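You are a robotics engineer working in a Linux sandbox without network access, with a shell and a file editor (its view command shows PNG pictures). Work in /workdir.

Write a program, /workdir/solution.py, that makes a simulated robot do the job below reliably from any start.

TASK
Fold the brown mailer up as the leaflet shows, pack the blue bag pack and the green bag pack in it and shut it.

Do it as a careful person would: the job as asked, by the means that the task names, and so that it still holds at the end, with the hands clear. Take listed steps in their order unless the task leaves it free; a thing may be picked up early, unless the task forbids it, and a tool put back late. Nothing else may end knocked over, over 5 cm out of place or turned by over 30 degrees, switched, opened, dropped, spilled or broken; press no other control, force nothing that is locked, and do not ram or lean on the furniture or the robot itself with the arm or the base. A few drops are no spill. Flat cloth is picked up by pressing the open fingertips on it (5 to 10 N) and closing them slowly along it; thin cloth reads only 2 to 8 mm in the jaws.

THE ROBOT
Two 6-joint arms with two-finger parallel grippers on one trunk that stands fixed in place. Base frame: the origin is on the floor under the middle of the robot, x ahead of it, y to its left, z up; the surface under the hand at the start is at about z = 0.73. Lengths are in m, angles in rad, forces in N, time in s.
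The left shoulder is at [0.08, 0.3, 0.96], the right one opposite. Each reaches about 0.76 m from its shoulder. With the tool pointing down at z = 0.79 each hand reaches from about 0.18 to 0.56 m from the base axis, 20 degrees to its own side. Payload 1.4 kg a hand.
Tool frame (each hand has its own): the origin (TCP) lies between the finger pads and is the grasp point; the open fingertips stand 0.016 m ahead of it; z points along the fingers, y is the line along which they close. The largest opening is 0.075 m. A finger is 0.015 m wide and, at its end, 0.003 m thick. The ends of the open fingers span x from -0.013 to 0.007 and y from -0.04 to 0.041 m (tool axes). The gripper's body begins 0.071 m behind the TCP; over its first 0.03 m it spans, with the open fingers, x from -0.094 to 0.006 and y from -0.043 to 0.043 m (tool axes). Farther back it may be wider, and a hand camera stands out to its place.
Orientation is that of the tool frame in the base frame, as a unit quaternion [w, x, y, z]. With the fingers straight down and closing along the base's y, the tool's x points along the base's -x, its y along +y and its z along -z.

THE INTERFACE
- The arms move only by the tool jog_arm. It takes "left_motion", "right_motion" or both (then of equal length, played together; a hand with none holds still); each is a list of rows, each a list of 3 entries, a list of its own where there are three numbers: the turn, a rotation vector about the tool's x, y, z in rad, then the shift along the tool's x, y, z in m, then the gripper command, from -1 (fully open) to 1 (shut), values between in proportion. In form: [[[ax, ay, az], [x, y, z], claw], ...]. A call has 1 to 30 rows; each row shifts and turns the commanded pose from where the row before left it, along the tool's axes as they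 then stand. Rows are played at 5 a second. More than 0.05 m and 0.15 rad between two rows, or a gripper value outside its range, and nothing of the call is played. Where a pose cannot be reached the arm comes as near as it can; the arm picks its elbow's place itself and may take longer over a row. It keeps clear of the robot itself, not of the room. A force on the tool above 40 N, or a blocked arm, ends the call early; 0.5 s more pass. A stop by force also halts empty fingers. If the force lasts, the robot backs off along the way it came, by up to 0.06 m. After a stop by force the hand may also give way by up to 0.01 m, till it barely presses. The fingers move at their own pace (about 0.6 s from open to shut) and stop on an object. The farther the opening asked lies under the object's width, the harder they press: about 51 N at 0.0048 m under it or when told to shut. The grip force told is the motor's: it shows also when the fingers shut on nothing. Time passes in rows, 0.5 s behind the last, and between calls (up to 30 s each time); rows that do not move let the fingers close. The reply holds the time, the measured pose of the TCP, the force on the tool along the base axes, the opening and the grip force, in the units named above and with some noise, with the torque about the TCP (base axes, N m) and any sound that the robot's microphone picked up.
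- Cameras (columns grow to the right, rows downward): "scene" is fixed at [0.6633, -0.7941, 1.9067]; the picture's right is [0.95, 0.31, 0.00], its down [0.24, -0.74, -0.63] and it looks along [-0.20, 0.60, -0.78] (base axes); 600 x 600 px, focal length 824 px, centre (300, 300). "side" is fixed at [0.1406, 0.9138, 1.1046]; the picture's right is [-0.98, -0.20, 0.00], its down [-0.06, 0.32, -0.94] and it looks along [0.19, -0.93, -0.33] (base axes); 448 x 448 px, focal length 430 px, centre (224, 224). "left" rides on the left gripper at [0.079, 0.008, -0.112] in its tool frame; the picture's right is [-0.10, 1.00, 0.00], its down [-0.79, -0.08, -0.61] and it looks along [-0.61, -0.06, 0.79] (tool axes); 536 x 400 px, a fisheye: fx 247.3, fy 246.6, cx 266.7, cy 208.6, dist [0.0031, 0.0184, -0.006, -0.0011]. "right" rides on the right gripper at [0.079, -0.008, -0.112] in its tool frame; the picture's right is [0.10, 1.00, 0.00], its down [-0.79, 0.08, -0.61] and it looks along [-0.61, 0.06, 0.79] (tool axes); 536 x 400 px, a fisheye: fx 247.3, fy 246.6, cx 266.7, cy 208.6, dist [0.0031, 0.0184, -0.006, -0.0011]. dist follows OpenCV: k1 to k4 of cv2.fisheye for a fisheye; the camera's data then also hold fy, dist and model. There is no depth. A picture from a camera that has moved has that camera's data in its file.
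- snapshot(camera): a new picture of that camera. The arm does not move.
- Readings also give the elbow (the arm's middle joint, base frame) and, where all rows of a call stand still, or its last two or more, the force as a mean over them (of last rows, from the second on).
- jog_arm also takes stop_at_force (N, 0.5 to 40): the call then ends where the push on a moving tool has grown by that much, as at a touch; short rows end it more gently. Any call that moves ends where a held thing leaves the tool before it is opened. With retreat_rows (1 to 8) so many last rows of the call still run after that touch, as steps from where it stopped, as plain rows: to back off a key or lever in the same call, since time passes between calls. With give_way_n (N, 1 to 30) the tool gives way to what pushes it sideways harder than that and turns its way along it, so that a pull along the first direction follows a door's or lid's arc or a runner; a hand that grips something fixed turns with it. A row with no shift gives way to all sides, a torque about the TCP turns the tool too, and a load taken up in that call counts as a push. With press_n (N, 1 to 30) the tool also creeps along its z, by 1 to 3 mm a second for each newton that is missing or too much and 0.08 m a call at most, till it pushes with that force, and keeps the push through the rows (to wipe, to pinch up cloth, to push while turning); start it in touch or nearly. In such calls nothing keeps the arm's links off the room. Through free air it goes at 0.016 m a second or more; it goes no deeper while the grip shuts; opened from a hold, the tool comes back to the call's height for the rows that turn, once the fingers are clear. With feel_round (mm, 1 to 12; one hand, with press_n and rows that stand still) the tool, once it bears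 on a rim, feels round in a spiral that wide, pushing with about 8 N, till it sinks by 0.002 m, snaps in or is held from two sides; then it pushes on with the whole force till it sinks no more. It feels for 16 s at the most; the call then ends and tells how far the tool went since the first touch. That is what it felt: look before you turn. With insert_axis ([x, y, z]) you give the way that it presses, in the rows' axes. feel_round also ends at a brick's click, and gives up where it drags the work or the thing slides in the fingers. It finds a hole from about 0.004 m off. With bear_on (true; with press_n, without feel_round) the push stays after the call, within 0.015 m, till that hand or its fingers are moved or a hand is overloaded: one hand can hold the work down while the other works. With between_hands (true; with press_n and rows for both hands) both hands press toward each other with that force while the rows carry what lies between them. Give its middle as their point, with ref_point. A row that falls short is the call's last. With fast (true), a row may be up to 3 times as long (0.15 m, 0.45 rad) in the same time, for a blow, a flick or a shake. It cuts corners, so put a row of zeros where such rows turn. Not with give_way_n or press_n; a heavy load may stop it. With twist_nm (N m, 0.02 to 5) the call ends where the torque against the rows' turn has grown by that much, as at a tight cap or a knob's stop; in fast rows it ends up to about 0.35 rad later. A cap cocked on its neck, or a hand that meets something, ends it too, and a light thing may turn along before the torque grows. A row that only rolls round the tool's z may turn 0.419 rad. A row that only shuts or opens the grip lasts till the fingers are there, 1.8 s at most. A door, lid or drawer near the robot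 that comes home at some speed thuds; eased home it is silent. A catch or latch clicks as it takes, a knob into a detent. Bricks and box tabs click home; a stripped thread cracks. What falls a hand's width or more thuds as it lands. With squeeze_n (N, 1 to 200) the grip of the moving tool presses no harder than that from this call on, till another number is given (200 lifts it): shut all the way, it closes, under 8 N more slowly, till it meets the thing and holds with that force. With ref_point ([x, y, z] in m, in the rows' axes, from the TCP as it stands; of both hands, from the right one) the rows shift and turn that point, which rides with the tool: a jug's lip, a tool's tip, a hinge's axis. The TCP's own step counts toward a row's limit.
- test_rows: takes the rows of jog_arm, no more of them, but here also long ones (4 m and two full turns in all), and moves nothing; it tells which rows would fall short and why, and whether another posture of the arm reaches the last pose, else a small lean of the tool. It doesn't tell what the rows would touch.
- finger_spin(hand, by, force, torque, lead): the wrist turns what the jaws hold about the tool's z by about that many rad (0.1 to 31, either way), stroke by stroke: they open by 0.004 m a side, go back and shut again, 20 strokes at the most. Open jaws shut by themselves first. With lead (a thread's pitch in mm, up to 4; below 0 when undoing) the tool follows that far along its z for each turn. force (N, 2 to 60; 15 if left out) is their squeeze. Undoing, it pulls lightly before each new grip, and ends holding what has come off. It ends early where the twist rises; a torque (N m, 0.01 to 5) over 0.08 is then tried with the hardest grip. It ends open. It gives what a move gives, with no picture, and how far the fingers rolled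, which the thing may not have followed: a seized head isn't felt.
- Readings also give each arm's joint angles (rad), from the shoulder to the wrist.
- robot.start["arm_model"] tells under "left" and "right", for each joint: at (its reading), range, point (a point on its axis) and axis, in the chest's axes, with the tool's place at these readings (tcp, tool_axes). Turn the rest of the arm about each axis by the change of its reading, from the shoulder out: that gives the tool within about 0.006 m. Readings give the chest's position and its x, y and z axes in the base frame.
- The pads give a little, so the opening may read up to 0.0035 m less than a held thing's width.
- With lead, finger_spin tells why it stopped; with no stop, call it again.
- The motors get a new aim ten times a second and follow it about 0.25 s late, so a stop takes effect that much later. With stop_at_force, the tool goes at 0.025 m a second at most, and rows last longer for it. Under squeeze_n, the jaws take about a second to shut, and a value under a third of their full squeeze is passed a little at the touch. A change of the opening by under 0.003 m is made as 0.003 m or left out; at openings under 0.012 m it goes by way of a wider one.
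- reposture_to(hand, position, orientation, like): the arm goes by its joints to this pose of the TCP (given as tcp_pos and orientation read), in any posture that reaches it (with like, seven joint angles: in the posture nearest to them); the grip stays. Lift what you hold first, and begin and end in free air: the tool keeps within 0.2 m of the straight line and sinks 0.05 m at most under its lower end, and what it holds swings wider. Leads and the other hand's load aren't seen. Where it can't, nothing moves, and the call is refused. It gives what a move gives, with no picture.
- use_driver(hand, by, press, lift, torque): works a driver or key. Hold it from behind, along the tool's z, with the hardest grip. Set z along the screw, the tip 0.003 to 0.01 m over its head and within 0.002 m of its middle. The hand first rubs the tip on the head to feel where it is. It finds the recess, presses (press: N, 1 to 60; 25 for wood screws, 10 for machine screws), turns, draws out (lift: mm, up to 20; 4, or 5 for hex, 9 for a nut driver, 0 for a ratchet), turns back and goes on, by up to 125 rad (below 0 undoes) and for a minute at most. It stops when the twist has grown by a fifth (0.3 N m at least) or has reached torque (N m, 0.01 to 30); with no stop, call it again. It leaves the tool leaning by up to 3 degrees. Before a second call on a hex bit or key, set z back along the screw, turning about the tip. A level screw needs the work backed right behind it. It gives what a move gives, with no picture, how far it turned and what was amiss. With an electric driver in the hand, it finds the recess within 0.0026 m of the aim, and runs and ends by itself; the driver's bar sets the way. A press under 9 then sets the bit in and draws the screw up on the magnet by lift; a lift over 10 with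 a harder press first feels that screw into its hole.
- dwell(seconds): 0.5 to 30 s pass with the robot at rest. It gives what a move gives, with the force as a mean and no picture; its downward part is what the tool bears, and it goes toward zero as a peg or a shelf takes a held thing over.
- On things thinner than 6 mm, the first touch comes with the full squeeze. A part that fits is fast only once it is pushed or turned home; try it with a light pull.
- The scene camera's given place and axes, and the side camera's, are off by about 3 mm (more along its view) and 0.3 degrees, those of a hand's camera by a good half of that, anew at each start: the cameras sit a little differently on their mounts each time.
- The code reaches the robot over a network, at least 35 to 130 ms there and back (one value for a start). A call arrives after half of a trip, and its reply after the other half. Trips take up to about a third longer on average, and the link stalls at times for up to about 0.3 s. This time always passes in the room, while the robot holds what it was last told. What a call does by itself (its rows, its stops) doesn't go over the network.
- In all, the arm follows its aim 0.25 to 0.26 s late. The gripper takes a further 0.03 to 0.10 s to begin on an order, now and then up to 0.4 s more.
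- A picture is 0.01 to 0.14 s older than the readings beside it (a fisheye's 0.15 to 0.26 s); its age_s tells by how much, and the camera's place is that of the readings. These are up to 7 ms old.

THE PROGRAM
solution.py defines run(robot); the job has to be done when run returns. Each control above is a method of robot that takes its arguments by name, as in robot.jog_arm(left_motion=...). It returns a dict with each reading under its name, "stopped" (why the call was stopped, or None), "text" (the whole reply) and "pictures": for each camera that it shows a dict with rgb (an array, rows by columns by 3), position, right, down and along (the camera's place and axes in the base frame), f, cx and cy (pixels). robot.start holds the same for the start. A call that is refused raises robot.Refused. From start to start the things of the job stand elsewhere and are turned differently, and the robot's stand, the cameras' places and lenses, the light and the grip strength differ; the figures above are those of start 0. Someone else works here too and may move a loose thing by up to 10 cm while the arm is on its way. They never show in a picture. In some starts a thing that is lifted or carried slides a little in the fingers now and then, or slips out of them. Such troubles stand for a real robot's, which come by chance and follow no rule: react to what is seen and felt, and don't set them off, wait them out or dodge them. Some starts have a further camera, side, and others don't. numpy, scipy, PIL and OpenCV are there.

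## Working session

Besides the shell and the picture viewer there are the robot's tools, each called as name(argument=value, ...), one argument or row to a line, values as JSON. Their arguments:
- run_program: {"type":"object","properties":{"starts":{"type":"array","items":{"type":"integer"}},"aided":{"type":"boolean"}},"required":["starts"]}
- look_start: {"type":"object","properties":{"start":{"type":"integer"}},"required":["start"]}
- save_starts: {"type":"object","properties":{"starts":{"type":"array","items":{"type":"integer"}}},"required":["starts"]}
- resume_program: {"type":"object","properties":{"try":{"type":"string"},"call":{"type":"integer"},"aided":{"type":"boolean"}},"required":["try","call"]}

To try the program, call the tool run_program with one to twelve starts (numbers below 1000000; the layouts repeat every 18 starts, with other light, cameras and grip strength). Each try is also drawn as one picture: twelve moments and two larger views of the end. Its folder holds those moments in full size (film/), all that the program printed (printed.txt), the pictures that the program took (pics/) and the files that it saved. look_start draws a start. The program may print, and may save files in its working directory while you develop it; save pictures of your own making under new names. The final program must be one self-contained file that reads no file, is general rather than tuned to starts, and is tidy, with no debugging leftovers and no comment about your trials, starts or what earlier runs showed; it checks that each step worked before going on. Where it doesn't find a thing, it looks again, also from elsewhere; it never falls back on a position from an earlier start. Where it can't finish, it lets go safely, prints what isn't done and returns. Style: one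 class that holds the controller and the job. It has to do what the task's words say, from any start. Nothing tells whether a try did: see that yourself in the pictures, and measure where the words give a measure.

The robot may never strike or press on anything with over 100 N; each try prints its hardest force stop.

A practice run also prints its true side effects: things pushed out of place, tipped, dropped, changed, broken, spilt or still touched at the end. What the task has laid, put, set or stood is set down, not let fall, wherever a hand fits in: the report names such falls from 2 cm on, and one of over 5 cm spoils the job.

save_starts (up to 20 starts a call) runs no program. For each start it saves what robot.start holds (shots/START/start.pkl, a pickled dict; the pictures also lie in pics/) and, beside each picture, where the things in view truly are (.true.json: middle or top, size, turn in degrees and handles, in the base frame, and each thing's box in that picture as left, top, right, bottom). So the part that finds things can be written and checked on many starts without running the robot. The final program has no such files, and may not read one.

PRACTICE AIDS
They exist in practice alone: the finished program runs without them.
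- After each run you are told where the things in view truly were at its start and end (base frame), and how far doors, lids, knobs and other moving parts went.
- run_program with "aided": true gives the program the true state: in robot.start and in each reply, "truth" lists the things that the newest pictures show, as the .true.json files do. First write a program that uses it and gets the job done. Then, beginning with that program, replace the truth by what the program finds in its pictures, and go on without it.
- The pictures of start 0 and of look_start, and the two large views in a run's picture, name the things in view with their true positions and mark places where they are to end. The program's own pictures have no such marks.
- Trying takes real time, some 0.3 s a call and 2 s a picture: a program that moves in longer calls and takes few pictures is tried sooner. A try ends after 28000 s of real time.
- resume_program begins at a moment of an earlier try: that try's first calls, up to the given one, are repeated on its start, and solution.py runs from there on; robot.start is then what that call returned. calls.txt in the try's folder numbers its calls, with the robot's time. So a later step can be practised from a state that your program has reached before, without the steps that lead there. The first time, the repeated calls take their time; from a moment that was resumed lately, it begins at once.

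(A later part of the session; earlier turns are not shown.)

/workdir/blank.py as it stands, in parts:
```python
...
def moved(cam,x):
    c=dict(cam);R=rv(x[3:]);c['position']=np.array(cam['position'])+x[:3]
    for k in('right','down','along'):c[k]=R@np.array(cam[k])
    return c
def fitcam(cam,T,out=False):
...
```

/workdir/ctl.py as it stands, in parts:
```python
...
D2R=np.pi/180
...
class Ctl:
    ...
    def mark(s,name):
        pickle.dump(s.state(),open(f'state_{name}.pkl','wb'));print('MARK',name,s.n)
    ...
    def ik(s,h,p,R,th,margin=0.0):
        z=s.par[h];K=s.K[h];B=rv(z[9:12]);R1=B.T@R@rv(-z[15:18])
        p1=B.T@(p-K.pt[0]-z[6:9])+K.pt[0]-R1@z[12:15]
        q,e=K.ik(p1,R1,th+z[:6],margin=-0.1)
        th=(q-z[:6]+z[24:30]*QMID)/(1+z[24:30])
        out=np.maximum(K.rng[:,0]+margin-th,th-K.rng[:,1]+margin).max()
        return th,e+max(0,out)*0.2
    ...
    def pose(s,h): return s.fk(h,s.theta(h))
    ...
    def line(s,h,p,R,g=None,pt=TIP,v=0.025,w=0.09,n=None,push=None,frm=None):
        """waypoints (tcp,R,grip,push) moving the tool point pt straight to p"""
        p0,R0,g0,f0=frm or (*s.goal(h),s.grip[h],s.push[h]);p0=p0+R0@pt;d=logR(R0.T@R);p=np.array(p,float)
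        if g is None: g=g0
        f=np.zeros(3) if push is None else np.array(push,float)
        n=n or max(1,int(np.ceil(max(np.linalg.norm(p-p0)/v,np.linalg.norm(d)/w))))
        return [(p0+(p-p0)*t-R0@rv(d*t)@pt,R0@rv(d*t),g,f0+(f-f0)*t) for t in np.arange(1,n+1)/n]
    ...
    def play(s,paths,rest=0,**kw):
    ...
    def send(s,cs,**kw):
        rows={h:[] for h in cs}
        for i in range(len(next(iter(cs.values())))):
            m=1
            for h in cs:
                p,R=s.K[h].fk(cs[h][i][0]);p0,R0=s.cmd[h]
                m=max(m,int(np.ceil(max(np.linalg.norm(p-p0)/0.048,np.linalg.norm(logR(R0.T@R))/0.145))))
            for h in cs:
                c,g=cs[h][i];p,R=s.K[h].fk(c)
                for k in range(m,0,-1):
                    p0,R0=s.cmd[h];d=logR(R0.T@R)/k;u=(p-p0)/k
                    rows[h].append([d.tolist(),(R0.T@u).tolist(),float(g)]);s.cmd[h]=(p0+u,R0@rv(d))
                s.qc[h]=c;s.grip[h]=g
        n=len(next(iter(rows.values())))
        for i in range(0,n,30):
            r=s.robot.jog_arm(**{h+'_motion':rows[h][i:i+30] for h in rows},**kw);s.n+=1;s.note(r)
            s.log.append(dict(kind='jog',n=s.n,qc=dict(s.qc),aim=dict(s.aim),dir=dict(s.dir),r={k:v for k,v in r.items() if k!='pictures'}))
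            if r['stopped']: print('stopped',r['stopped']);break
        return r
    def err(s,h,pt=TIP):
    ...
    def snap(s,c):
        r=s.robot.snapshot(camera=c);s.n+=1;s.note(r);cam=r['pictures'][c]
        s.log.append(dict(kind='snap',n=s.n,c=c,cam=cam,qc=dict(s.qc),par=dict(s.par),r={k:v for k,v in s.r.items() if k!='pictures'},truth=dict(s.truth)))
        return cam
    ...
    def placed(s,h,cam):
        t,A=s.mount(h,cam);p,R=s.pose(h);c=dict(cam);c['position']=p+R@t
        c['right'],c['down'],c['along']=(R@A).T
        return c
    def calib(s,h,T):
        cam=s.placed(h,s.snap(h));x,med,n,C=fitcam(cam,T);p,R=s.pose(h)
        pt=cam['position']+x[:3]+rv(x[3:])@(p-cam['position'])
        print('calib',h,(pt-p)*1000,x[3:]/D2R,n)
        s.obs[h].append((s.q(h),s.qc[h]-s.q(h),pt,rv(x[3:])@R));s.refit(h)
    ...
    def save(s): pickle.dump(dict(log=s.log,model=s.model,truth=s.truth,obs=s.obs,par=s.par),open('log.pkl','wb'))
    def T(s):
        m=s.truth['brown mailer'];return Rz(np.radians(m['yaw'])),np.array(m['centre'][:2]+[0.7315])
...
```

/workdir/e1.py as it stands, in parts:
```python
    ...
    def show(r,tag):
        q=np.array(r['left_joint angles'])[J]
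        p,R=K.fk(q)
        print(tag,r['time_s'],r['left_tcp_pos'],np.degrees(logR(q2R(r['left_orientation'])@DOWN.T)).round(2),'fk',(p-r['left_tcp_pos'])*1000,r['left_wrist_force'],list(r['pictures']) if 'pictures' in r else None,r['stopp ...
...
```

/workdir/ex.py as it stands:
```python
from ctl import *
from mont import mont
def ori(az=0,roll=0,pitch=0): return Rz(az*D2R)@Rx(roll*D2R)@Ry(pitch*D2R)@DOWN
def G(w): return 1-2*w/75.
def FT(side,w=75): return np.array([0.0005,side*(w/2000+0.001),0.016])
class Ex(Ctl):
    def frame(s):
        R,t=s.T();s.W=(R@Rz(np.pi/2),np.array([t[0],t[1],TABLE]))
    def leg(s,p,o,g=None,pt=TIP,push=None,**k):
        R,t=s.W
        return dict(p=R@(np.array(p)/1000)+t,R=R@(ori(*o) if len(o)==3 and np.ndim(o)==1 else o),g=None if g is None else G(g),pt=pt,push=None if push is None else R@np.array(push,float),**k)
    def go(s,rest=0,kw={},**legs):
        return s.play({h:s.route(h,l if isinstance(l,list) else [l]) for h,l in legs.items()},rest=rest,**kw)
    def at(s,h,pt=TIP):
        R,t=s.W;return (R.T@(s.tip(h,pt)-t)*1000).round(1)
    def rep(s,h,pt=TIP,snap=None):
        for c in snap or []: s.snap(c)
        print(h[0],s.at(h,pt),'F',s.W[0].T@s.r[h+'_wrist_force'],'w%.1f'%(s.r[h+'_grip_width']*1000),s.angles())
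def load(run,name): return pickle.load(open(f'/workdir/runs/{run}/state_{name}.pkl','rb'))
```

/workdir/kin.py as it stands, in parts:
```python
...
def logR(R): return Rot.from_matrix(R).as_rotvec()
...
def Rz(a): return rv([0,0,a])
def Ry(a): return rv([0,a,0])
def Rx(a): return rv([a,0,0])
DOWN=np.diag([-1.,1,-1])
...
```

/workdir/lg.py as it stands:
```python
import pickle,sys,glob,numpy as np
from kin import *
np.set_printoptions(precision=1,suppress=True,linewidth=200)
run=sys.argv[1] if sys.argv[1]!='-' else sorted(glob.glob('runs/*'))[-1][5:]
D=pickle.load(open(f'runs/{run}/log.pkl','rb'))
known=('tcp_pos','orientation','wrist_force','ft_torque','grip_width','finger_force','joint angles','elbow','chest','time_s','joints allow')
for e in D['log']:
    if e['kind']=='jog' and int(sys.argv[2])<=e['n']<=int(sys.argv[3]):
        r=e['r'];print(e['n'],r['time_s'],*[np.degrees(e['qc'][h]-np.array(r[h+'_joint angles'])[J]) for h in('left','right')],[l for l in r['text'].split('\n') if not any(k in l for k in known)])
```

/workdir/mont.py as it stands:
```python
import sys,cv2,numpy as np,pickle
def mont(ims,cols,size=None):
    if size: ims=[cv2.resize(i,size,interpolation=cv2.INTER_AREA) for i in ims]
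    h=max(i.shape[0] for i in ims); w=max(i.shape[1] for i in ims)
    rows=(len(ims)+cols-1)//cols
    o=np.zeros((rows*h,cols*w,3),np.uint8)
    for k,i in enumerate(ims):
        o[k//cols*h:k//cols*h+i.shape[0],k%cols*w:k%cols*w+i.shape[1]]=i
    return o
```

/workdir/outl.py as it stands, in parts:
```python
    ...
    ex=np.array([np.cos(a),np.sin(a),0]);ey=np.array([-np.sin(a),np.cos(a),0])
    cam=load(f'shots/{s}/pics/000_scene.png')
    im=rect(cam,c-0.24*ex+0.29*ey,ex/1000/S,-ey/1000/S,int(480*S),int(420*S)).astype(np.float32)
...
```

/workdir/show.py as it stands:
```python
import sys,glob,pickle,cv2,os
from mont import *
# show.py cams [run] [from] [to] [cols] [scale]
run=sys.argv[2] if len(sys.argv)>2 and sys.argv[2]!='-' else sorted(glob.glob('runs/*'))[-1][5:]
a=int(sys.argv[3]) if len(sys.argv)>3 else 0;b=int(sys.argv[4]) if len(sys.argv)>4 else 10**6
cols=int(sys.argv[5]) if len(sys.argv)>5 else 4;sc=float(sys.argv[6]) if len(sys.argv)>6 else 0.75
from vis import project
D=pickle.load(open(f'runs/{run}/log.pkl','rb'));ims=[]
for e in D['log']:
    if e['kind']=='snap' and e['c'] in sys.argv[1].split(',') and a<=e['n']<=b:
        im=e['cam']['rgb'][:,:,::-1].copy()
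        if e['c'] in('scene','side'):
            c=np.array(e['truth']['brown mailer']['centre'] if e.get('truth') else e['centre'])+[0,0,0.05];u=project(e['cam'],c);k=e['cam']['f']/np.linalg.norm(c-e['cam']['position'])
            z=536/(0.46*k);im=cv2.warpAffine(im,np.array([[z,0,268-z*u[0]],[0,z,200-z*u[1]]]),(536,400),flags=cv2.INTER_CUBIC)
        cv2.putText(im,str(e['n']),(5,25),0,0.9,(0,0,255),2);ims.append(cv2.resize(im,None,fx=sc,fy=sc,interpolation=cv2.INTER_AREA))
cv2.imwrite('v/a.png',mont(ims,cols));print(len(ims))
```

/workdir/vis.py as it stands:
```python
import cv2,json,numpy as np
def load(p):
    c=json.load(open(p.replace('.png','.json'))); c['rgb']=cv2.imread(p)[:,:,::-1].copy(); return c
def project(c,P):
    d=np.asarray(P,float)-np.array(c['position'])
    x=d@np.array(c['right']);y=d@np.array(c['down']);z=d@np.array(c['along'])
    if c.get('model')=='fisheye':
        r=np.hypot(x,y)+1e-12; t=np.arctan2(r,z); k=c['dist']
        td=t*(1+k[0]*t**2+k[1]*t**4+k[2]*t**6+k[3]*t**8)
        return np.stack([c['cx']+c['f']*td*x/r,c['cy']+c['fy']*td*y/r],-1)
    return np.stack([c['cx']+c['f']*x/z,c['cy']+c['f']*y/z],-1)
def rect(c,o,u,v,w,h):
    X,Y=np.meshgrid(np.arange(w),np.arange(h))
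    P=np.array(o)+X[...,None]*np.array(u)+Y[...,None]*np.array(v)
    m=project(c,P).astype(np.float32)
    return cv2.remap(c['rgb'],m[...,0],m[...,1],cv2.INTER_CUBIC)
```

```bash
cd /workdir; python3 - <<'E'
from vis import *
from mont import *
import pickle
D=pickle.load(open('runs/008_start4/log.pkl','rb'))
print([ (k,v) for e in D['log'] if e['n']==134 for k,v in e['r'].items() if 'reach' in k or k=='stopped'])
ims=[]
for s in range(18):
    cam=load(f'shots/{s}/pics/000_scene.png')
    im=rect(cam,[0.95,0.6,0.73],[0,-1/250,0],[-1/250,0,0],300,220)[:,:,::-1].copy()
    for x in np.arange(0.1,0.95,0.1):
        for y in np.arange(-0.6,0.6,0.1): cv2.circle(im,(int((0.6-y)*250),int((0.95-x)*250)),1,(0,0,255) if abs(x-0.4)>.01 else (0,255,0),-1)
    cv2.putText(im,str(s),(5,15),0,0.5,(0,255,255),2)
    ims.append(im)
cv2.imwrite('v/a.png',mont(ims,5))
# slab corners
def ray(s,u,v):
    c=load(f'shots/{s}/pics/000_scene.png');d=np.array(c['along'])+(u-300)/c['f']*np.array(c['right'])+(v-300)/c['f']*np.array(c['down']);return np.array(c['position']),d/np.linalg.norm(d)
def tri(L):
    A=0;b=0
    for o,d in [ray(*l) for l in L]:
        M=np.eye(3)-np.outer(d,d);A=A+M;b=b+M@o
    return np.linalg.solve(A,b).round(3)
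print('front left top',tri([(0,254,116),(4,257,197),(5,419,447)]))
print('front right top',tri([(2,294,432),(11,281,439),(1,385,116)]))
print('front right bot',tri([(2,293,455),(11,280,468)]))
E
```

```text
[('stopped', None), ('left hand out of reach, approached as far as the arm can', "row 3 (row 3: the arm would meet the robot's body; short by 0.008 m and 0.0 rad)")]
front left top [0.168 0.435 0.856]
front right top [ 0.165 -0.428  0.853]
front right bot [ 0.163 -0.424  0.784]
```

View /workdir/v/a.png

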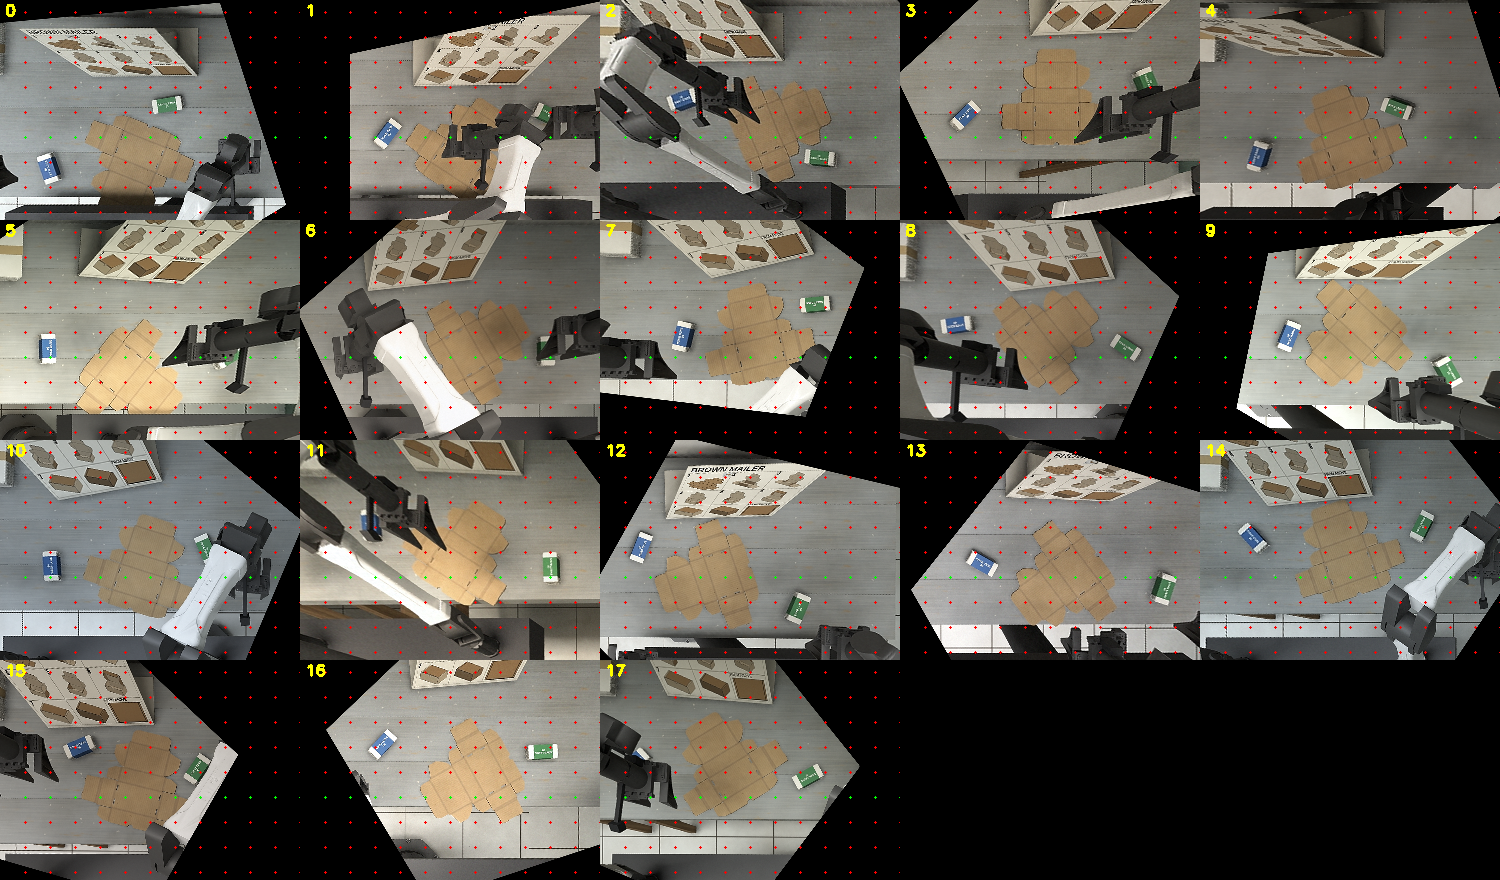

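```bash
cd /workdir
python3 - <<'E'
s=open('/workdir/ctl.py').read()
s=s.replace("""            if r['stopped']: print('stopped',r['stopped']);break
""","""            short=[(k,v) for k,v in r.items() if 'reach' in k]
            if r['stopped'] or short: print('STOPPED',s.n,r['stopped'],short);s.save();raise SystemExit
            extra=[(k,v) for k,v in r.items() if 'sound' in k or 'hear' in k]
            if extra: print(s.n,extra)
""")
open('/workdir/ctl.py','w').write(s)
E
cat > solution.py <<'E'
import sys; sys.path.insert(0,'/workdir')
from ex import *
def run(robot):
    d=Ex(robot,load('007_start4','cal'));d.snap('scene');d.frame();L=d.leg
    f=FT(-1);o=(0,50,0);oh=(0,-25,0)
    d.go(left=[L((0,20,60),oh,0)],right=[L((0,-235,60),o,75,f)])
    d.go(left=[L((0,20,3),oh,v=.012),L((0,20,3),oh,push=(0,0,-5),n=2)],right=[L((0,-232,0),o,75,f,v=.012),L((0,-232,0),o,75,f,push=(0,0,-1.5),n=2)],rest=2)
    d.rep('left');d.rep('right',f,['right','scene'])
    for y in (222,214,206,198):
        d.go(right=L((0,-y,0),o,75,f,push=(0,0,-1),v=.004));d.rep('right',f)
    d.snap('right')
    for y,z in ((198,5),(196,12),(190,20),(180,30)):
        d.go(right=L((0,-y,z),o,75,f,v=.004));d.rep('right',f)
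    d.rep('right',f,['right','scene'])
    d.mark('a');d.save()
E
```

```text
(no output)
```

resume_program(
  try="007_start4",
  call=131,
  aided=true,
)

```text
start 4: the program ran to its end; ended at 224 s after 16 calls; force stops 0; side effects: order box is still touched; picture: runs/009_start4/film.png
truly, at the start (base frame, m): brown mailer middle [0.333, -0.014, 0.731], turned -70.0 degrees; blue bag pack middle [0.328, 0.343, 0.738], turned 163.0 degrees; brown mailer inside top [0.337, -0.013, 0.733], turned -70.0 degrees; green bag pack middle [0.518, -0.204, 0.738], turned 70.0 degrees; brown mailer right inner wall middle [0.398, -0.19, 0.731], turned to 0.0 degrees (shut 90.0, open 0.0); brown mailer right front ear middle [0.295, -0.149, 0.731], turned to -0.0 degrees (shut 90.0, open 0.0); brown mailer right wall top middle [0.387, -0.16, 0.731], turned to 0.0 degrees (shut 90.0, open 0.0); brown mailer left inner wall middle [0.268, 0.162, 0.731], turned to 0.0 degrees (shut 90.0, open 0.0); brown mailer right outer wall middle [0.376, -0.129, 0.731], turned to -0.0 degrees (shut 90.0, open 0.0); brown mailer left wall top middle [0.279, 0.132, 0.731], turned to 0.0 degrees (shut 90.0, open 0.0)
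truly, at the end (base frame, m): brown mailer middle [0.333, -0.014, 0.731], turned -70.0 degrees; blue bag pack middle [0.328, 0.343, 0.738], turned 163.0 degrees; brown mailer inside top [0.337, -0.013, 0.733], turned -70.0 degrees; green bag pack middle [0.518, -0.204, 0.738], turned 70.0 degrees; brown mailer right wall top middle [0.387, -0.16, 0.732], turned to -0.0 degrees (shut 90.0, open 0.0); brown mailer right inner wall middle [0.398, -0.19, 0.732], turned to -0.0 degrees (shut 90.0, open 0.0); brown mailer right outer wall middle [0.376, -0.129, 0.732], turned to 0.0 degrees (shut 90.0, open 0.0); brown mailer front wall middle [0.255, -0.043, 0.732], turned to 0.0 degrees (shut 90.0, open 0.0); brown mailer left outer wall middle [0.29, 0.101, 0.732], turned to 0.0 degrees (shut 90.0, open 0.0); brown mailer back wall middle [0.411, 0.015, 0.731], turned to 0.0 degrees (shut 90.0, open 0.0); brown mailer left front ear middle [0.216, 0.064, 0.732], turned to 0.0 degrees (shut 90.0, open 0.0); brown mailer right back ear middle [0.449, -0.092, 0.732], turned to 0.0 degrees (shut 90.0, open 0.0); brown mailer right front ear middle [0.295, -0.149, 0.732], turned to 0.0 degrees (shut 90.0, open 0.0); brown mailer left back ear middle [0.37, 0.121, 0.732], turned to 0.0 degrees (shut 90.0, open 0.0); brown mailer left wall top middle [0.279, 0.132, 0.732], turned to -0.0 degrees (shut 90.0, open 0.0); brown mailer left inner wall middle [0.268, 0.162, 0.732], turned to -0.0 degrees (shut 90.0, open 0.0)
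truly, parts that move: brown mailer right inner wall turns from 90 (shut) to 0 (open) degrees: 0 at the start, 0 to 0 on the way, -0 at the end; brown mailer right front ear turns from 90 (shut) to 0 (open) degrees: -0 at the start, -0 to -0 on the way, 0 at the end; brown mailer right wall top turns from 90 (shut) to 0 (open) degrees: 0 at the start, 0 to 0 on the way, -0 at the end; brown mailer left inner wall turns from 90 (shut) to 0 (open) degrees: 0 at the start, 0 to 0 on the way, -0 at the end; brown mailer right outer wall turns from 90 (shut) to 0 (open) degrees: -0 at the start, -0 to -0 on the way, 0 at the end; brown mailer left wall top turns from 90 (shut) to 0 (open) degrees: 0 at the start, 0 to 0 on the way, -0 at the end; brown mailer left back ear turns from 90 (shut) to 0 (open) degrees: 0 at the start, 0 to 0 on the way, 0 at the end; brown mailer left outer wall turns from 90 (shut) to 0 (open) degrees: -0 at the start, -0 to -0 on the way, 0 at the end
l [-3.8 28.5  1.8] F [ 0.4  1.6 12.3] w0.0 [134] [0.333, -0.014, 0.731] -70 t0 
r [  -3.2 -229.8    5.1] F [-0.3 -2.6  5.8] w74.8 [136] [0.333, -0.014, 0.731] -70 t0 
r [  -1.5 -226.7    3.8] F [ 3.8 -5.1  0.7] w74.9 [137] [0.333, -0.014, 0.731] -70 t0 
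r [  -0.2 -222.6    3.9] F [ 4.7 -5.6 -0.9] w75.0 [138] [0.333, -0.014, 0.731] -70 t0 
r [   3.2 -218.8    4.2] F [ 4.3 -6.4  0.4] w75.0 [139] [0.333, -0.014, 0.731] -70 t0 
r [   8.2 -218.3    4.8] F [ 3.6 -8.8  1.2] w75.0 [140] [0.333, -0.014, 0.731] -70 t0 
r [   6.3 -218.4    4. ] F [ 3.7 -8.5 -1.7] w75.0 [142] [0.333, -0.014, 0.731] -70 t0 
r [   0.2 -200.2   12. ] F [ 3.5 -2.4 -2.1] w75.0 [143] [0.333, -0.014, 0.731] -70 t0 
r [  -4.  -189.1   21.2] F [ 4.4 -3.7 -2.5] w75.0 [144] [0.333, -0.014, 0.731] -70 t0 
r [  -2.  -179.3   31.3] F [ 4.1 -3.1 -1.6] w75.0 [145] [0.333, -0.014, 0.731] -70 t0 
r [  -2.  -179.3   31.3] F [ 4.1 -3.1 -1.6] w75.0 [147] [0.333, -0.014, 0.731] -70 t0 
MARK a 147
```

```bash
cd /workdir; python3 show.py right,scene - 0 9999 3 0.8
```

```text
6
```

View /workdir/v/a.png

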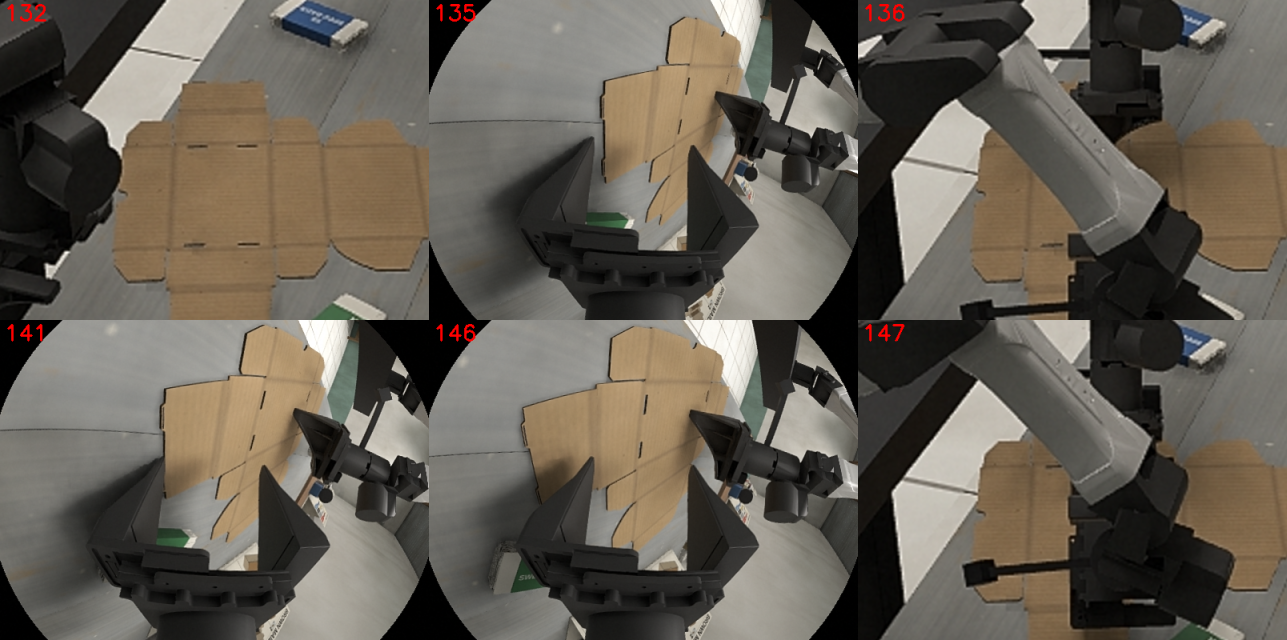

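```bash
cd /workdir; cat > a7.py <<'E'
import pickle,sys,glob
from ex import *
from vis import project
run=sys.argv[1] if sys.argv[1]!='-' else sorted(glob.glob('runs/*'))[-1][5:]
D=pickle.load(open(f'runs/{run}/log.pkl','rb'));ims=[]
d=Ex.__new__(Ex);d.__dict__.update(load('007_start4','cal'));d.K={h:Kin(D['model'][h]) for h in H}
for e in D['log']:
    if e['kind']!='snap' or e['c'] not in H or e['n'] not in map(int,sys.argv[2:]):continue
    h=e['c'];d.r=e['r'];d.qc=e['qc'];d.par=e['par'];d.truth=e['truth'];d.frame()
    cam=d.placed(h,e['cam']);x,med,n,C=fitcam(cam,d.T());p,R=d.pose(h)
    pt=cam['position']+x[:3]+rv(x[3:])@(p-cam['position']);Rt=rv(x[3:])@R
    w=d.r[h+'_grip_width']*1000;c=moved(cam,x)
    print(e['n'],n,'model',d.at(h,FT(-1,w)),'vision',*[d.W[0].T@(pt+Rt@FT(sg,w)-d.W[1])*1000 for sg in(-1,1)],np.degrees(logR(d.W[0].T@Rt@DOWN)))
    im=cv2.resize((255*(cam['rgb'][:,:,::-1]/255.)**.7).astype('uint8'),None,fx=5,fy=5,interpolation=cv2.INTER_CUBIC)
    for xx in (-.005,.006):
      for yy in (0,0.002):
        u=project(c,pt+Rt@[xx,-w/2000-yy,.016])*5+2;cv2.circle(im,(int(u[0]),int(u[1])),2,(0,0,255),-1)
    ims.append(im[int(u[1])-200:int(u[1])+200,int(u[0])-200:int(u[0])+200])
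cv2.imwrite('v/a.png',mont(ims,4))
E
python3 a7.py - 135 141 146
```

```text
135 206 model [  -3.2 -229.7    5.1] vision [  -3.  -230.     2.9] [  -2.5 -181.    62. ] [50.3  0.6 -0.1]
141 207 model [   8.2 -218.3    4.8] vision [   7.2 -218.8    3. ] [   4.9 -166.2   59.2] [46.9 -2.7  0.8]
146 191 model [  -2.  -179.3   31.3] vision [  -2.4 -178.3   28.7] [  -2.8 -128.8   87.7] [50.   0.2  0.4]
```

View /workdir/v/a.png

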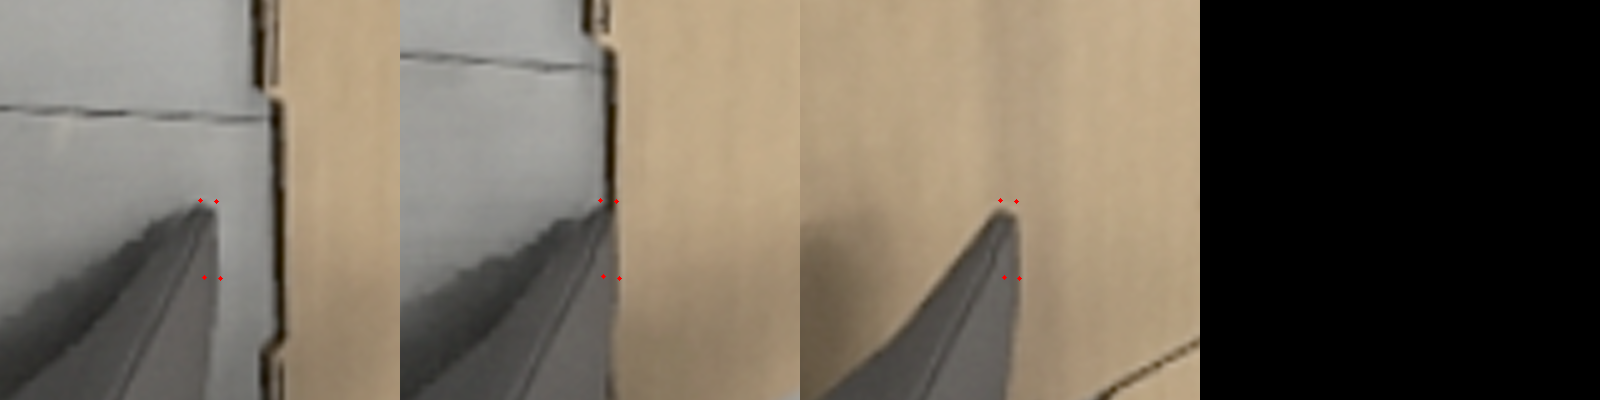

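```bash
cd /workdir; cat > solution.py <<'E'
import sys; sys.path.insert(0,'/workdir')
from ex import *
def run(robot):
    d=Ex(robot,load('007_start4','cal'));d.snap('scene');d.frame();L=d.leg
    f=FT(-1);oh=(0,-25,0)
    d.go(left=[L((0,20,60),oh,0)],right=[L((0,-235,60),(0,30,0),75,f)])
    d.go(left=[L((0,20,3),oh,v=.012),L((0,20,3),oh,push=(0,0,-3),n=2)])
    for roll in (35,22,10):
        o=(0,roll,0);print('roll',roll)
        d.go(right=[L((0,-226,25),o,75,f),L((0,-226,2),o,75,f,v=.008),L((0,-226,2),o,75,f,push=(0,0,-1),n=1)],rest=1);d.rep('right',f,['right'])
        d.go(right=L((0,-217,2),o,75,f,push=(0,2.5,-.5),n=4));d.rep('right',f)
        for y,z in ((217,6),(216,12),(213,20),(207,30)):
            d.go(right=L((0,-y,z),o,75,f,v=.004,push=(0,2.5,0)));d.rep('right',f)
        d.snap('right')
        d.go(right=L((0,-235,25),o,75,f));d.rep('right',f)
    d.mark('a');d.save()
E
```

```text
(no output)
```

resume_program(
  try="007_start4",
  call=131,
  aided=true,
)

```text
start 4: the program ran to its end; ended at 241 s after 30 calls; force stops 0; side effects: order box is still touched; picture: runs/010_start4/film.png
truly, at the start (base frame, m): brown mailer middle [0.333, -0.014, 0.731], turned -70.0 degrees; blue bag pack middle [0.328, 0.343, 0.738], turned 163.0 degrees; brown mailer inside top [0.337, -0.013, 0.733], turned -70.0 degrees; green bag pack middle [0.518, -0.204, 0.738], turned 70.0 degrees; brown mailer right inner wall middle [0.398, -0.19, 0.731], turned to 0.0 degrees (shut 90.0, open 0.0); brown mailer right front ear middle [0.295, -0.149, 0.731], turned to -0.0 degrees (shut 90.0, open 0.0); brown mailer right wall top middle [0.387, -0.16, 0.731], turned to 0.0 degrees (shut 90.0, open 0.0); brown mailer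 left inner wall middle [0.268, 0.162, 0.731], turned to 0.0 degrees (shut 90.0, open 0.0); brown mailer right outer wall middle [0.376, -0.129, 0.731], turned to -0.0 degrees (shut 90.0, open 0.0); brown mailer left wall top middle [0.279, 0.132, 0.731], turned to 0.0 degrees (shut 90.0, open 0.0)
truly, at the end (base frame, m): brown mailer middle [0.333, -0.014, 0.731], turned -70.0 degrees; blue bag pack middle [0.328, 0.343, 0.738], turned 163.0 degrees; brown mailer inside top [0.337, -0.013, 0.733], turned -70.0 degrees; green bag pack middle [0.518, -0.204, 0.738], turned 70.0 degrees; brown mailer right inner wall middle [0.398, -0.191, 0.732], turned to -0.1 degrees (shut 90.0, open 0.0); brown mailer right wall top middle [0.387, -0.161, 0.732], turned to -0.1 degrees (shut 90.0, open 0.0); brown mailer front wall middle [0.255, -0.043, 0.732], turned to 0.0 degrees (shut 90.0, open 0.0); brown mailer right outer wall middle [0.376, -0.13, 0.732], turned to 0.1 degrees (shut 90.0, open 0.0); brown mailer left outer wall middle [0.29, 0.101, 0.732], turned to 0.0 degrees (shut 90.0, open 0.0); brown mailer back wall middle [0.412, 0.015, 0.732], turned to 0.0 degrees (shut 90.0, open 0.0); brown mailer left front ear middle [0.217, 0.064, 0.732], turned to 0.0 degrees (shut 90.0, open 0.0); brown mailer left back ear middle [0.371, 0.121, 0.732], turned to 0.0 degrees (shut 90.0, open 0.0); brown mailer left wall top middle [0.279, 0.132, 0.732], turned to -0.0 degrees (shut 90.0, open 0.0); brown mailer right front ear middle [0.296, -0.149, 0.732], turned to 0.0 degrees (shut 90.0, open 0.0); brown mailer right back ear middle [0.45, -0.092, 0.732], turned to 0.0 degrees (shut 90.0, open 0.0); brown mailer left inner wall middle [0.268, 0.162, 0.732], turned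 to -0.0 degrees (shut 90.0, open 0.0)
truly, parts that move: brown mailer right inner wall turns from 90 (shut) to 0 (open) degrees: 0 at the start, -0.1 to 7.7 on the way, -0.1 at the end; brown mailer right front ear turns from 90 (shut) to 0 (open) degrees: -0 at the start, -0 to -0 on the way, 0 at the end; brown mailer right wall top turns from 90 (shut) to 0 (open) degrees: 0 at the start, -0.1 to 8.3 on the way, -0.1 at the end; brown mailer left inner wall turns from 90 (shut) to 0 (open) degrees: 0 at the start, 0 to 0 on the way, -0 at the end; brown mailer right outer wall turns from 90 (shut) to 0 (open) degrees: -0 at the start, -0 to 7.9 on the way, 0.1 at the end; brown mailer left wall top turns from 90 (shut) to 0 (open) degrees: 0 at the start, 0 to 0 on the way, -0 at the end; brown mailer left back ear turns from 90 (shut) to 0 (open) degrees: 0 at the start, 0 to 0 on the way, 0 at the end; brown mailer left outer wall turns from 90 (shut) to 0 (open) degrees: -0 at the start, -0 to -0 on the way, 0 at the end
roll 35
r [  -2.1 -225.1    5.3] F [-3.5  1.2  5.8] w74.8 [136] [0.333, -0.014, 0.731] -70 t0 
r [  -0.3 -218.2    4.3] F [ 2.  -5.  -0.8] w75.0 [137] [0.333, -0.014, 0.731] -70 t0 
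r [   0.9 -212.6    8.3] F [ 3.6 -2.7 -2.6] w75.0 [138] [0.333, -0.014, 0.731] -70 t0 
r [  -5.1 -204.    15.1] F [ 3.5 -2.7 -2.9] w75.0 [139] [0.333, -0.014, 0.731] -70 t0 
r [  -7.  -200.5   22.6] F [ 3.  -1.9 -2.8] w75.0 [140] [0.333, -0.014, 0.731] -70 t0 
r [  -4.8 -195.    33.3] F [ 3.9 -2.2 -1.5] w75.0 [141] [0.333, -0.014, 0.731] -70 t0 
r [   1.9 -236.    27.2] F [-4.8  2.6  1.4] w75.0 [143] [0.333, -0.014, 0.731] -70 t0 
roll 22
r [  -4.4 -222.9    4.8] F [-2.4  0.   6.1] w74.8 [145] [0.333, -0.014, 0.731] -70 t0 
r [  -4.8 -217.9    3.1] F [ 3.5 -4.5 -2.1] w75.0 [146] [0.333, -0.014, 0.731] -70 t0 
r [  -4.1 -218.1    5.5] F [ 1.8 -3.9 -2.7] w75.0 [147] [0.333, -0.014, 0.731] -70 t0 row=1
r [  -4.9 -217.7   11.3] F [ 0.5 -3.4 -2.6] w75.0 [148] [0.333, -0.014, 0.731] -70 t0 riw=1 row=3 rwt=2
r [  -4.6 -215.7   19.6] F [-0.5 -4.9 -2.3] w75.0 [149] [0.333, -0.014, 0.731] -70 t0 riw=3 row=4 rwt=4
r [  -5.6 -194.2   31. ] F [ 4.2 -0.9 -2.1] w75.0 [150] [0.333, -0.014, 0.731] -70 t0 
r [  -0.8 -234.8   26. ] F [-4.   2.1  1.1] w75.0 [152] [0.333, -0.014, 0.731] -70 t0 
roll 10
r [  -5.6 -225.     4.8] F [ 0.8 -0.5  5.9] w74.9 [154] [0.333, -0.014, 0.731] -70 t0 
r [  -6.1 -218.9    3.2] F [ 4.1 -4.7 -0.4] w75.0 [155] [0.333, -0.014, 0.731] -70 t0 
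r [  -6.8 -217.4    5.8] F [ 0.1 -4.  -1.8] w75.0 [156] [0.333, -0.014, 0.731] -70 t0 row=1
r [  -6.6 -217.    12.9] F [-0.8 -3.6 -1.7] w75.0 [157] [0.333, -0.014, 0.731] -70 t0 riw=1 row=3 rwt=2
r [  -7.2 -215.1   22.9] F [-2.1 -3.1 -2.7] w75.0 [158] [0.333, -0.014, 0.731] -70 t0 riw=4 row=6 rwt=4
r [  -7.3 -212.    35. ] F [-1.1 -4.5 -2.1] w75.0 [159] [0.333, -0.014, 0.731] -70 t0 riw=8 row=8 rwt=8
r [  -6.2 -236.6   27.2] F [-4.7  1.   1.6] w75.0 [161] [0.333, -0.014, 0.731] -70 t0 
MARK a 161
```

```bash
cd /workdir
cat > solution.py <<'E'
import sys; sys.path.insert(0,'/workdir')
from ex import *
def run(robot):
    d=Ex(robot,load('007_start4','cal'));d.snap('scene');d.frame();L=d.leg
    f=FT(-1);oh=(0,-35,0)
    d.go(left=[L((0,50,60),oh,0)],right=[L((0,-235,60),(0,10,0),75,f)])
    d.go(left=[L((0,50,3),oh,v=.012),L((0,50,3),oh,push=(0,0,-4),n=2)])
    o=(0,6,0)
    d.go(right=[L((0,-226,25),o,75,f),L((0,-226,2),o,75,f,v=.008),L((0,-226,2),o,75,f,push=(0,0,-1),n=1)],rest=1);d.rep('right',f,['right'])
    d.go(right=L((0,-217,2),o,75,f,push=(0,2.5,-.5),n=4));d.rep('right',f)
    def P(a):
        a*=D2R;v=59.5*np.array([np.cos(a),np.sin(a)])+6.5*np.array([np.cos(2*a),np.sin(2*a)])+58*np.array([np.cos(3*a),np.sin(3*a)])
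        u=v/np.linalg.norm(v)
        return L((0,-93-v[0],2+v[1]),o,75,f,push=(0,2.5*u[0],-2.5*u[1]),n=1)
    for a0 in range(0,40,8):
        d.go(right=[P(a0+k) for k in (2,4,6,8)]);d.rep('right',f)
    d.snap('right');d.snap('scene')
    d.go(right=L((0,-130,140),o,75,f));d.rep('right',f)
    d.go(right=L((0,-230,140),o,75,f),rest=10);d.rep('right',f,['right','scene'])
    d.mark('a');d.save()
E
```

```text
(no output)
```

resume_program(
  try="007_start4",
  call=131,
  aided=true,
)

```text
start 4: the program ran to its end; ended at 229 s after 17 calls; force stops 0; side effects: order box is still touched; picture: runs/011_start4/film.png
truly, at the start (base frame, m): brown mailer middle [0.333, -0.014, 0.731], turned -70.0 degrees; blue bag pack middle [0.328, 0.343, 0.738], turned 163.0 degrees; brown mailer inside top [0.337, -0.013, 0.733], turned -70.0 degrees; green bag pack middle [0.518, -0.204, 0.738], turned 70.0 degrees; brown mailer right inner wall middle [0.398, -0.19, 0.731], turned to 0.0 degrees (shut 90.0, open 0.0); brown mailer right front ear middle [0.295, -0.149, 0.731], turned to -0.0 degrees (shut 90.0, open 0.0); brown mailer right wall top middle [0.387, -0.16, 0.731], turned to 0.0 degrees (shut 90.0, open 0.0); brown mailer left inner wall middle [0.268, 0.162, 0.731], turned to 0.0 degrees (shut 90.0, open 0.0); brown mailer right outer wall middle [0.376, -0.129, 0.731], turned to -0.0 degrees (shut 90.0, open 0.0); brown mailer left wall top middle [0.279, 0.132, 0.731], turned to 0.0 degrees (shut 90.0, open 0.0)
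truly, at the end (base frame, m): brown mailer middle [0.335, -0.017, 0.731], turned -70.0 degrees; blue bag pack middle [0.328, 0.343, 0.738], turned 163.0 degrees; brown mailer inside top [0.339, -0.016, 0.733], turned -70.0 degrees; green bag pack middle [0.518, -0.204, 0.738], turned 70.0 degrees; brown mailer left outer wall middle [0.292, 0.098, 0.732], turned to 0.0 degrees (shut 90.0, open 0.0); brown mailer left front ear middle [0.218, 0.061, 0.732], turned to 0.0 degrees (shut 90.0, open 0.0); brown mailer left wall top middle [0.28, 0.129, 0.732], turned to -0.0 degrees (shut 90.0, open 0.0); brown mailer left back ear middle [0.372, 0.118, 0.732], turned to 0.0 degrees (shut 90.0, open 0.0); brown mailer front wall middle [0.257, -0.046, 0.732], turned to 0.0 degrees (shut 90.0, open 0.0); brown mailer back wall middle [0.413, 0.012, 0.732], turned to 0.0 degrees (shut 90.0, open 0.0); brown mailer left inner wall middle [0.269, 0.159, 0.732], turned to -0.0 degrees (shut 90.0, open 0.0); brown mailer right inner wall middle [0.401, -0.193, 0.732], turned to -0.4 degrees (shut 90.0, open 0.0); brown mailer right wall top middle [0.389, -0.163, 0.732], turned to -0.4 degrees (shut 90.0, open 0.0); brown mailer right outer wall middle [0.378, -0.132, 0.732], turned to 0.4 degrees (shut 90.0, open 0.0); brown mailer left lid wing middle [0.454, 0.138, 0.732], turned to 0.0 degrees (shut 90.0, open 0.0); brown mailer lid middle [0.49, 0.041, 0.732], turned to -0.0 degrees (shut 90.0, open 0.0)
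truly, parts that move: brown mailer right inner wall turns from 90 (shut) to 0 (open) degrees: 0 at the start, -0.4 to 6.6 on the way, -0.4 at the end; brown mailer right front ear turns from 90 (shut) to 0 (open) degrees: -0 at the start, -0 to -0 on the way, 0 at the end; brown mailer right wall top turns from 90 (shut) to 0 (open) degrees: 0 at the start, -0.4 to 7.3 on the way, -0.4 at the end; brown mailer left inner wall turns from 90 (shut) to 0 (open) degrees: 0 at the start, 0 to 0 on the way, -0 at the end; brown mailer right outer wall turns from 90 (shut) to 0 (open) degrees: -0 at the start, -0 to 9.8 on the way, 0.4 at the end; brown mailer left wall top turns from 90 (shut) to 0 (open) degrees: 0 at the start, 0 to 0 on the way, -0 at the end; brown mailer left back ear turns from 90 (shut) to 0 (open) degrees: 0 at the start, 0 to 0 on the way, 0 at the end; brown mailer left outer wall turns from 90 (shut) to 0 (open) degrees: -0 at the start, -0 to -0 on the way, 0 at the end
r [  -2.7 -224.1    4.4] F [ 0.5 -0.5  6.8] w74.9 [136] [0.334, -0.017, 0.731] -70 t0 
r [  -3.  -222.     3.4] F [ 3.9 -3.8  2.7] w75.0 [137] [0.335, -0.017, 0.731] -70 t0 
r [  -3.1 -214.    37. ] F [-1.5 -3.2 -2.8] w75.0 [138] [0.335, -0.017, 0.731] -70 t0 riw=7 row=10 rwt=7
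r [   0.8 -188.6   64.6] F [-0.8 -0.9 -3.1] w75.0 [139] [0.335, -0.017, 0.731] -70 t0 
r [   1.3 -163.2   83.7] F [-0.3 -0.4 -3.3] w75.0 [140] [0.335, -0.017, 0.731] -70 t0 
r [   1.1 -134.6   96.1] F [-0.7 -0.1 -2. ] w75.0 [141] [0.335, -0.017, 0.731] -70 t0 
r [   0.5 -106.1   93.7] F [-2.6 -1.4 -0.1] w75.0 [142] [0.335, -0.017, 0.731] -70 t0 
r [   7.2 -125.1  146.6] F [-0.3  0.3 -1.5] w75.0 [145] [0.335, -0.017, 0.731] -70 t0 
r [  -1.1 -230.3  141.6] F [-6.3  1.7 -1.7] w75.0 [148] [0.335, -0.017, 0.731] -70 t0 
MARK a 148
```

```bash
cd /workdir; cat >> ex.py <<'E'
def calibrate(d,n=6):
    rng=np.random.default_rng(1)
    T=d.T();c=T[1]+T[0]@[0,0.02,0]
    park={'left':np.array([0.3,0.36,0.9]),'right':np.array([0.3,-0.36,0.9])}
    d.play({h:d.line(h,park[h],DOWN) for h in H})
    for h,sg in (('left',1),('right',-1)):
        k=0
        while k<n:
            p=c+[rng.uniform(-.08,.04),sg*rng.uniform(-.03,.14),rng.uniform(0.05,0.11)]
            az=np.arctan2(p[1]-sg*.3,p[0]-.06)
            R=Rz(az+rng.uniform(-1,1)*0.5)@Ry(rng.uniform(-.6,.2))@Rx(rng.uniform(-.6,.6))@DOWN@Rz(rng.uniform(-1.2,1.2))
            path=d.line(h,p,R);q=d.aim[h];ok=True
            for pp,RR,g,f in path:
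                q,e=d.ik(h,pp,RR,q,margin=0.08)
                if e>1e-3 or q[2]<0.4: ok=False;break
            if not ok: continue
            d.play({h:path},rest=4);d.calib(h,T);k+=1
        d.play({h:d.line(h,park[h],DOWN)})
    d.mark('cal')
E
sed -i "s/^        print('calib',h,.*/        s.last=((pt-p)*1000,x[3:]\/D2R,n)/" ctl.py
cat > solution.py <<'E'
import sys; sys.path.insert(0,'/workdir')
from ex import *
def run(robot):
    d=Ex(robot);calibrate(d);d.snap('scene');d.frame();L=d.leg
    f=FT(-1);oh=(20,25,-15);o=(-90,6,-2);h='left'
    d.go(right=[L((0,-70,60),oh,0)],left=[L((-125,45,60),o,75,f)])
    d.go(right=[L((0,-70,3),oh,v=.008),L((0,-70,3),oh,push=(0,0,-5),n=3)]);d.frame()
    for top in (12,20,30,45,60):
        print('top',top)
        d.go(left=[L((-122,45,25),o,75,f),L((-122,45,1),o,75,f,v=.008),L((-122,45,1),o,75,f,push=(0,0,-.5),n=1)],rest=1);d.rep(h,f,[h])
        d.go(left=L((-113,45,1),o,75,f,push=(3,0,-.3),n=4));d.rep(h,f)
        P=lambda a:L((-54-59*np.cos(a*D2R),45,1+59*np.sin(a*D2R)),o,75,f,push=(3*np.cos(a*D2R),0,-3*np.sin(a*D2R)),n=1)
        d.go(left=[P(a) for a in np.linspace(0,top,top//5+1)[1:]]);d.rep(h,f)
        d.go(left=L((-135,45,10+59*np.sin(top*D2R)),o,75,f));d.rep(h,f)
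    d.mark('a');d.save()
E
```

```text
(no output)
```

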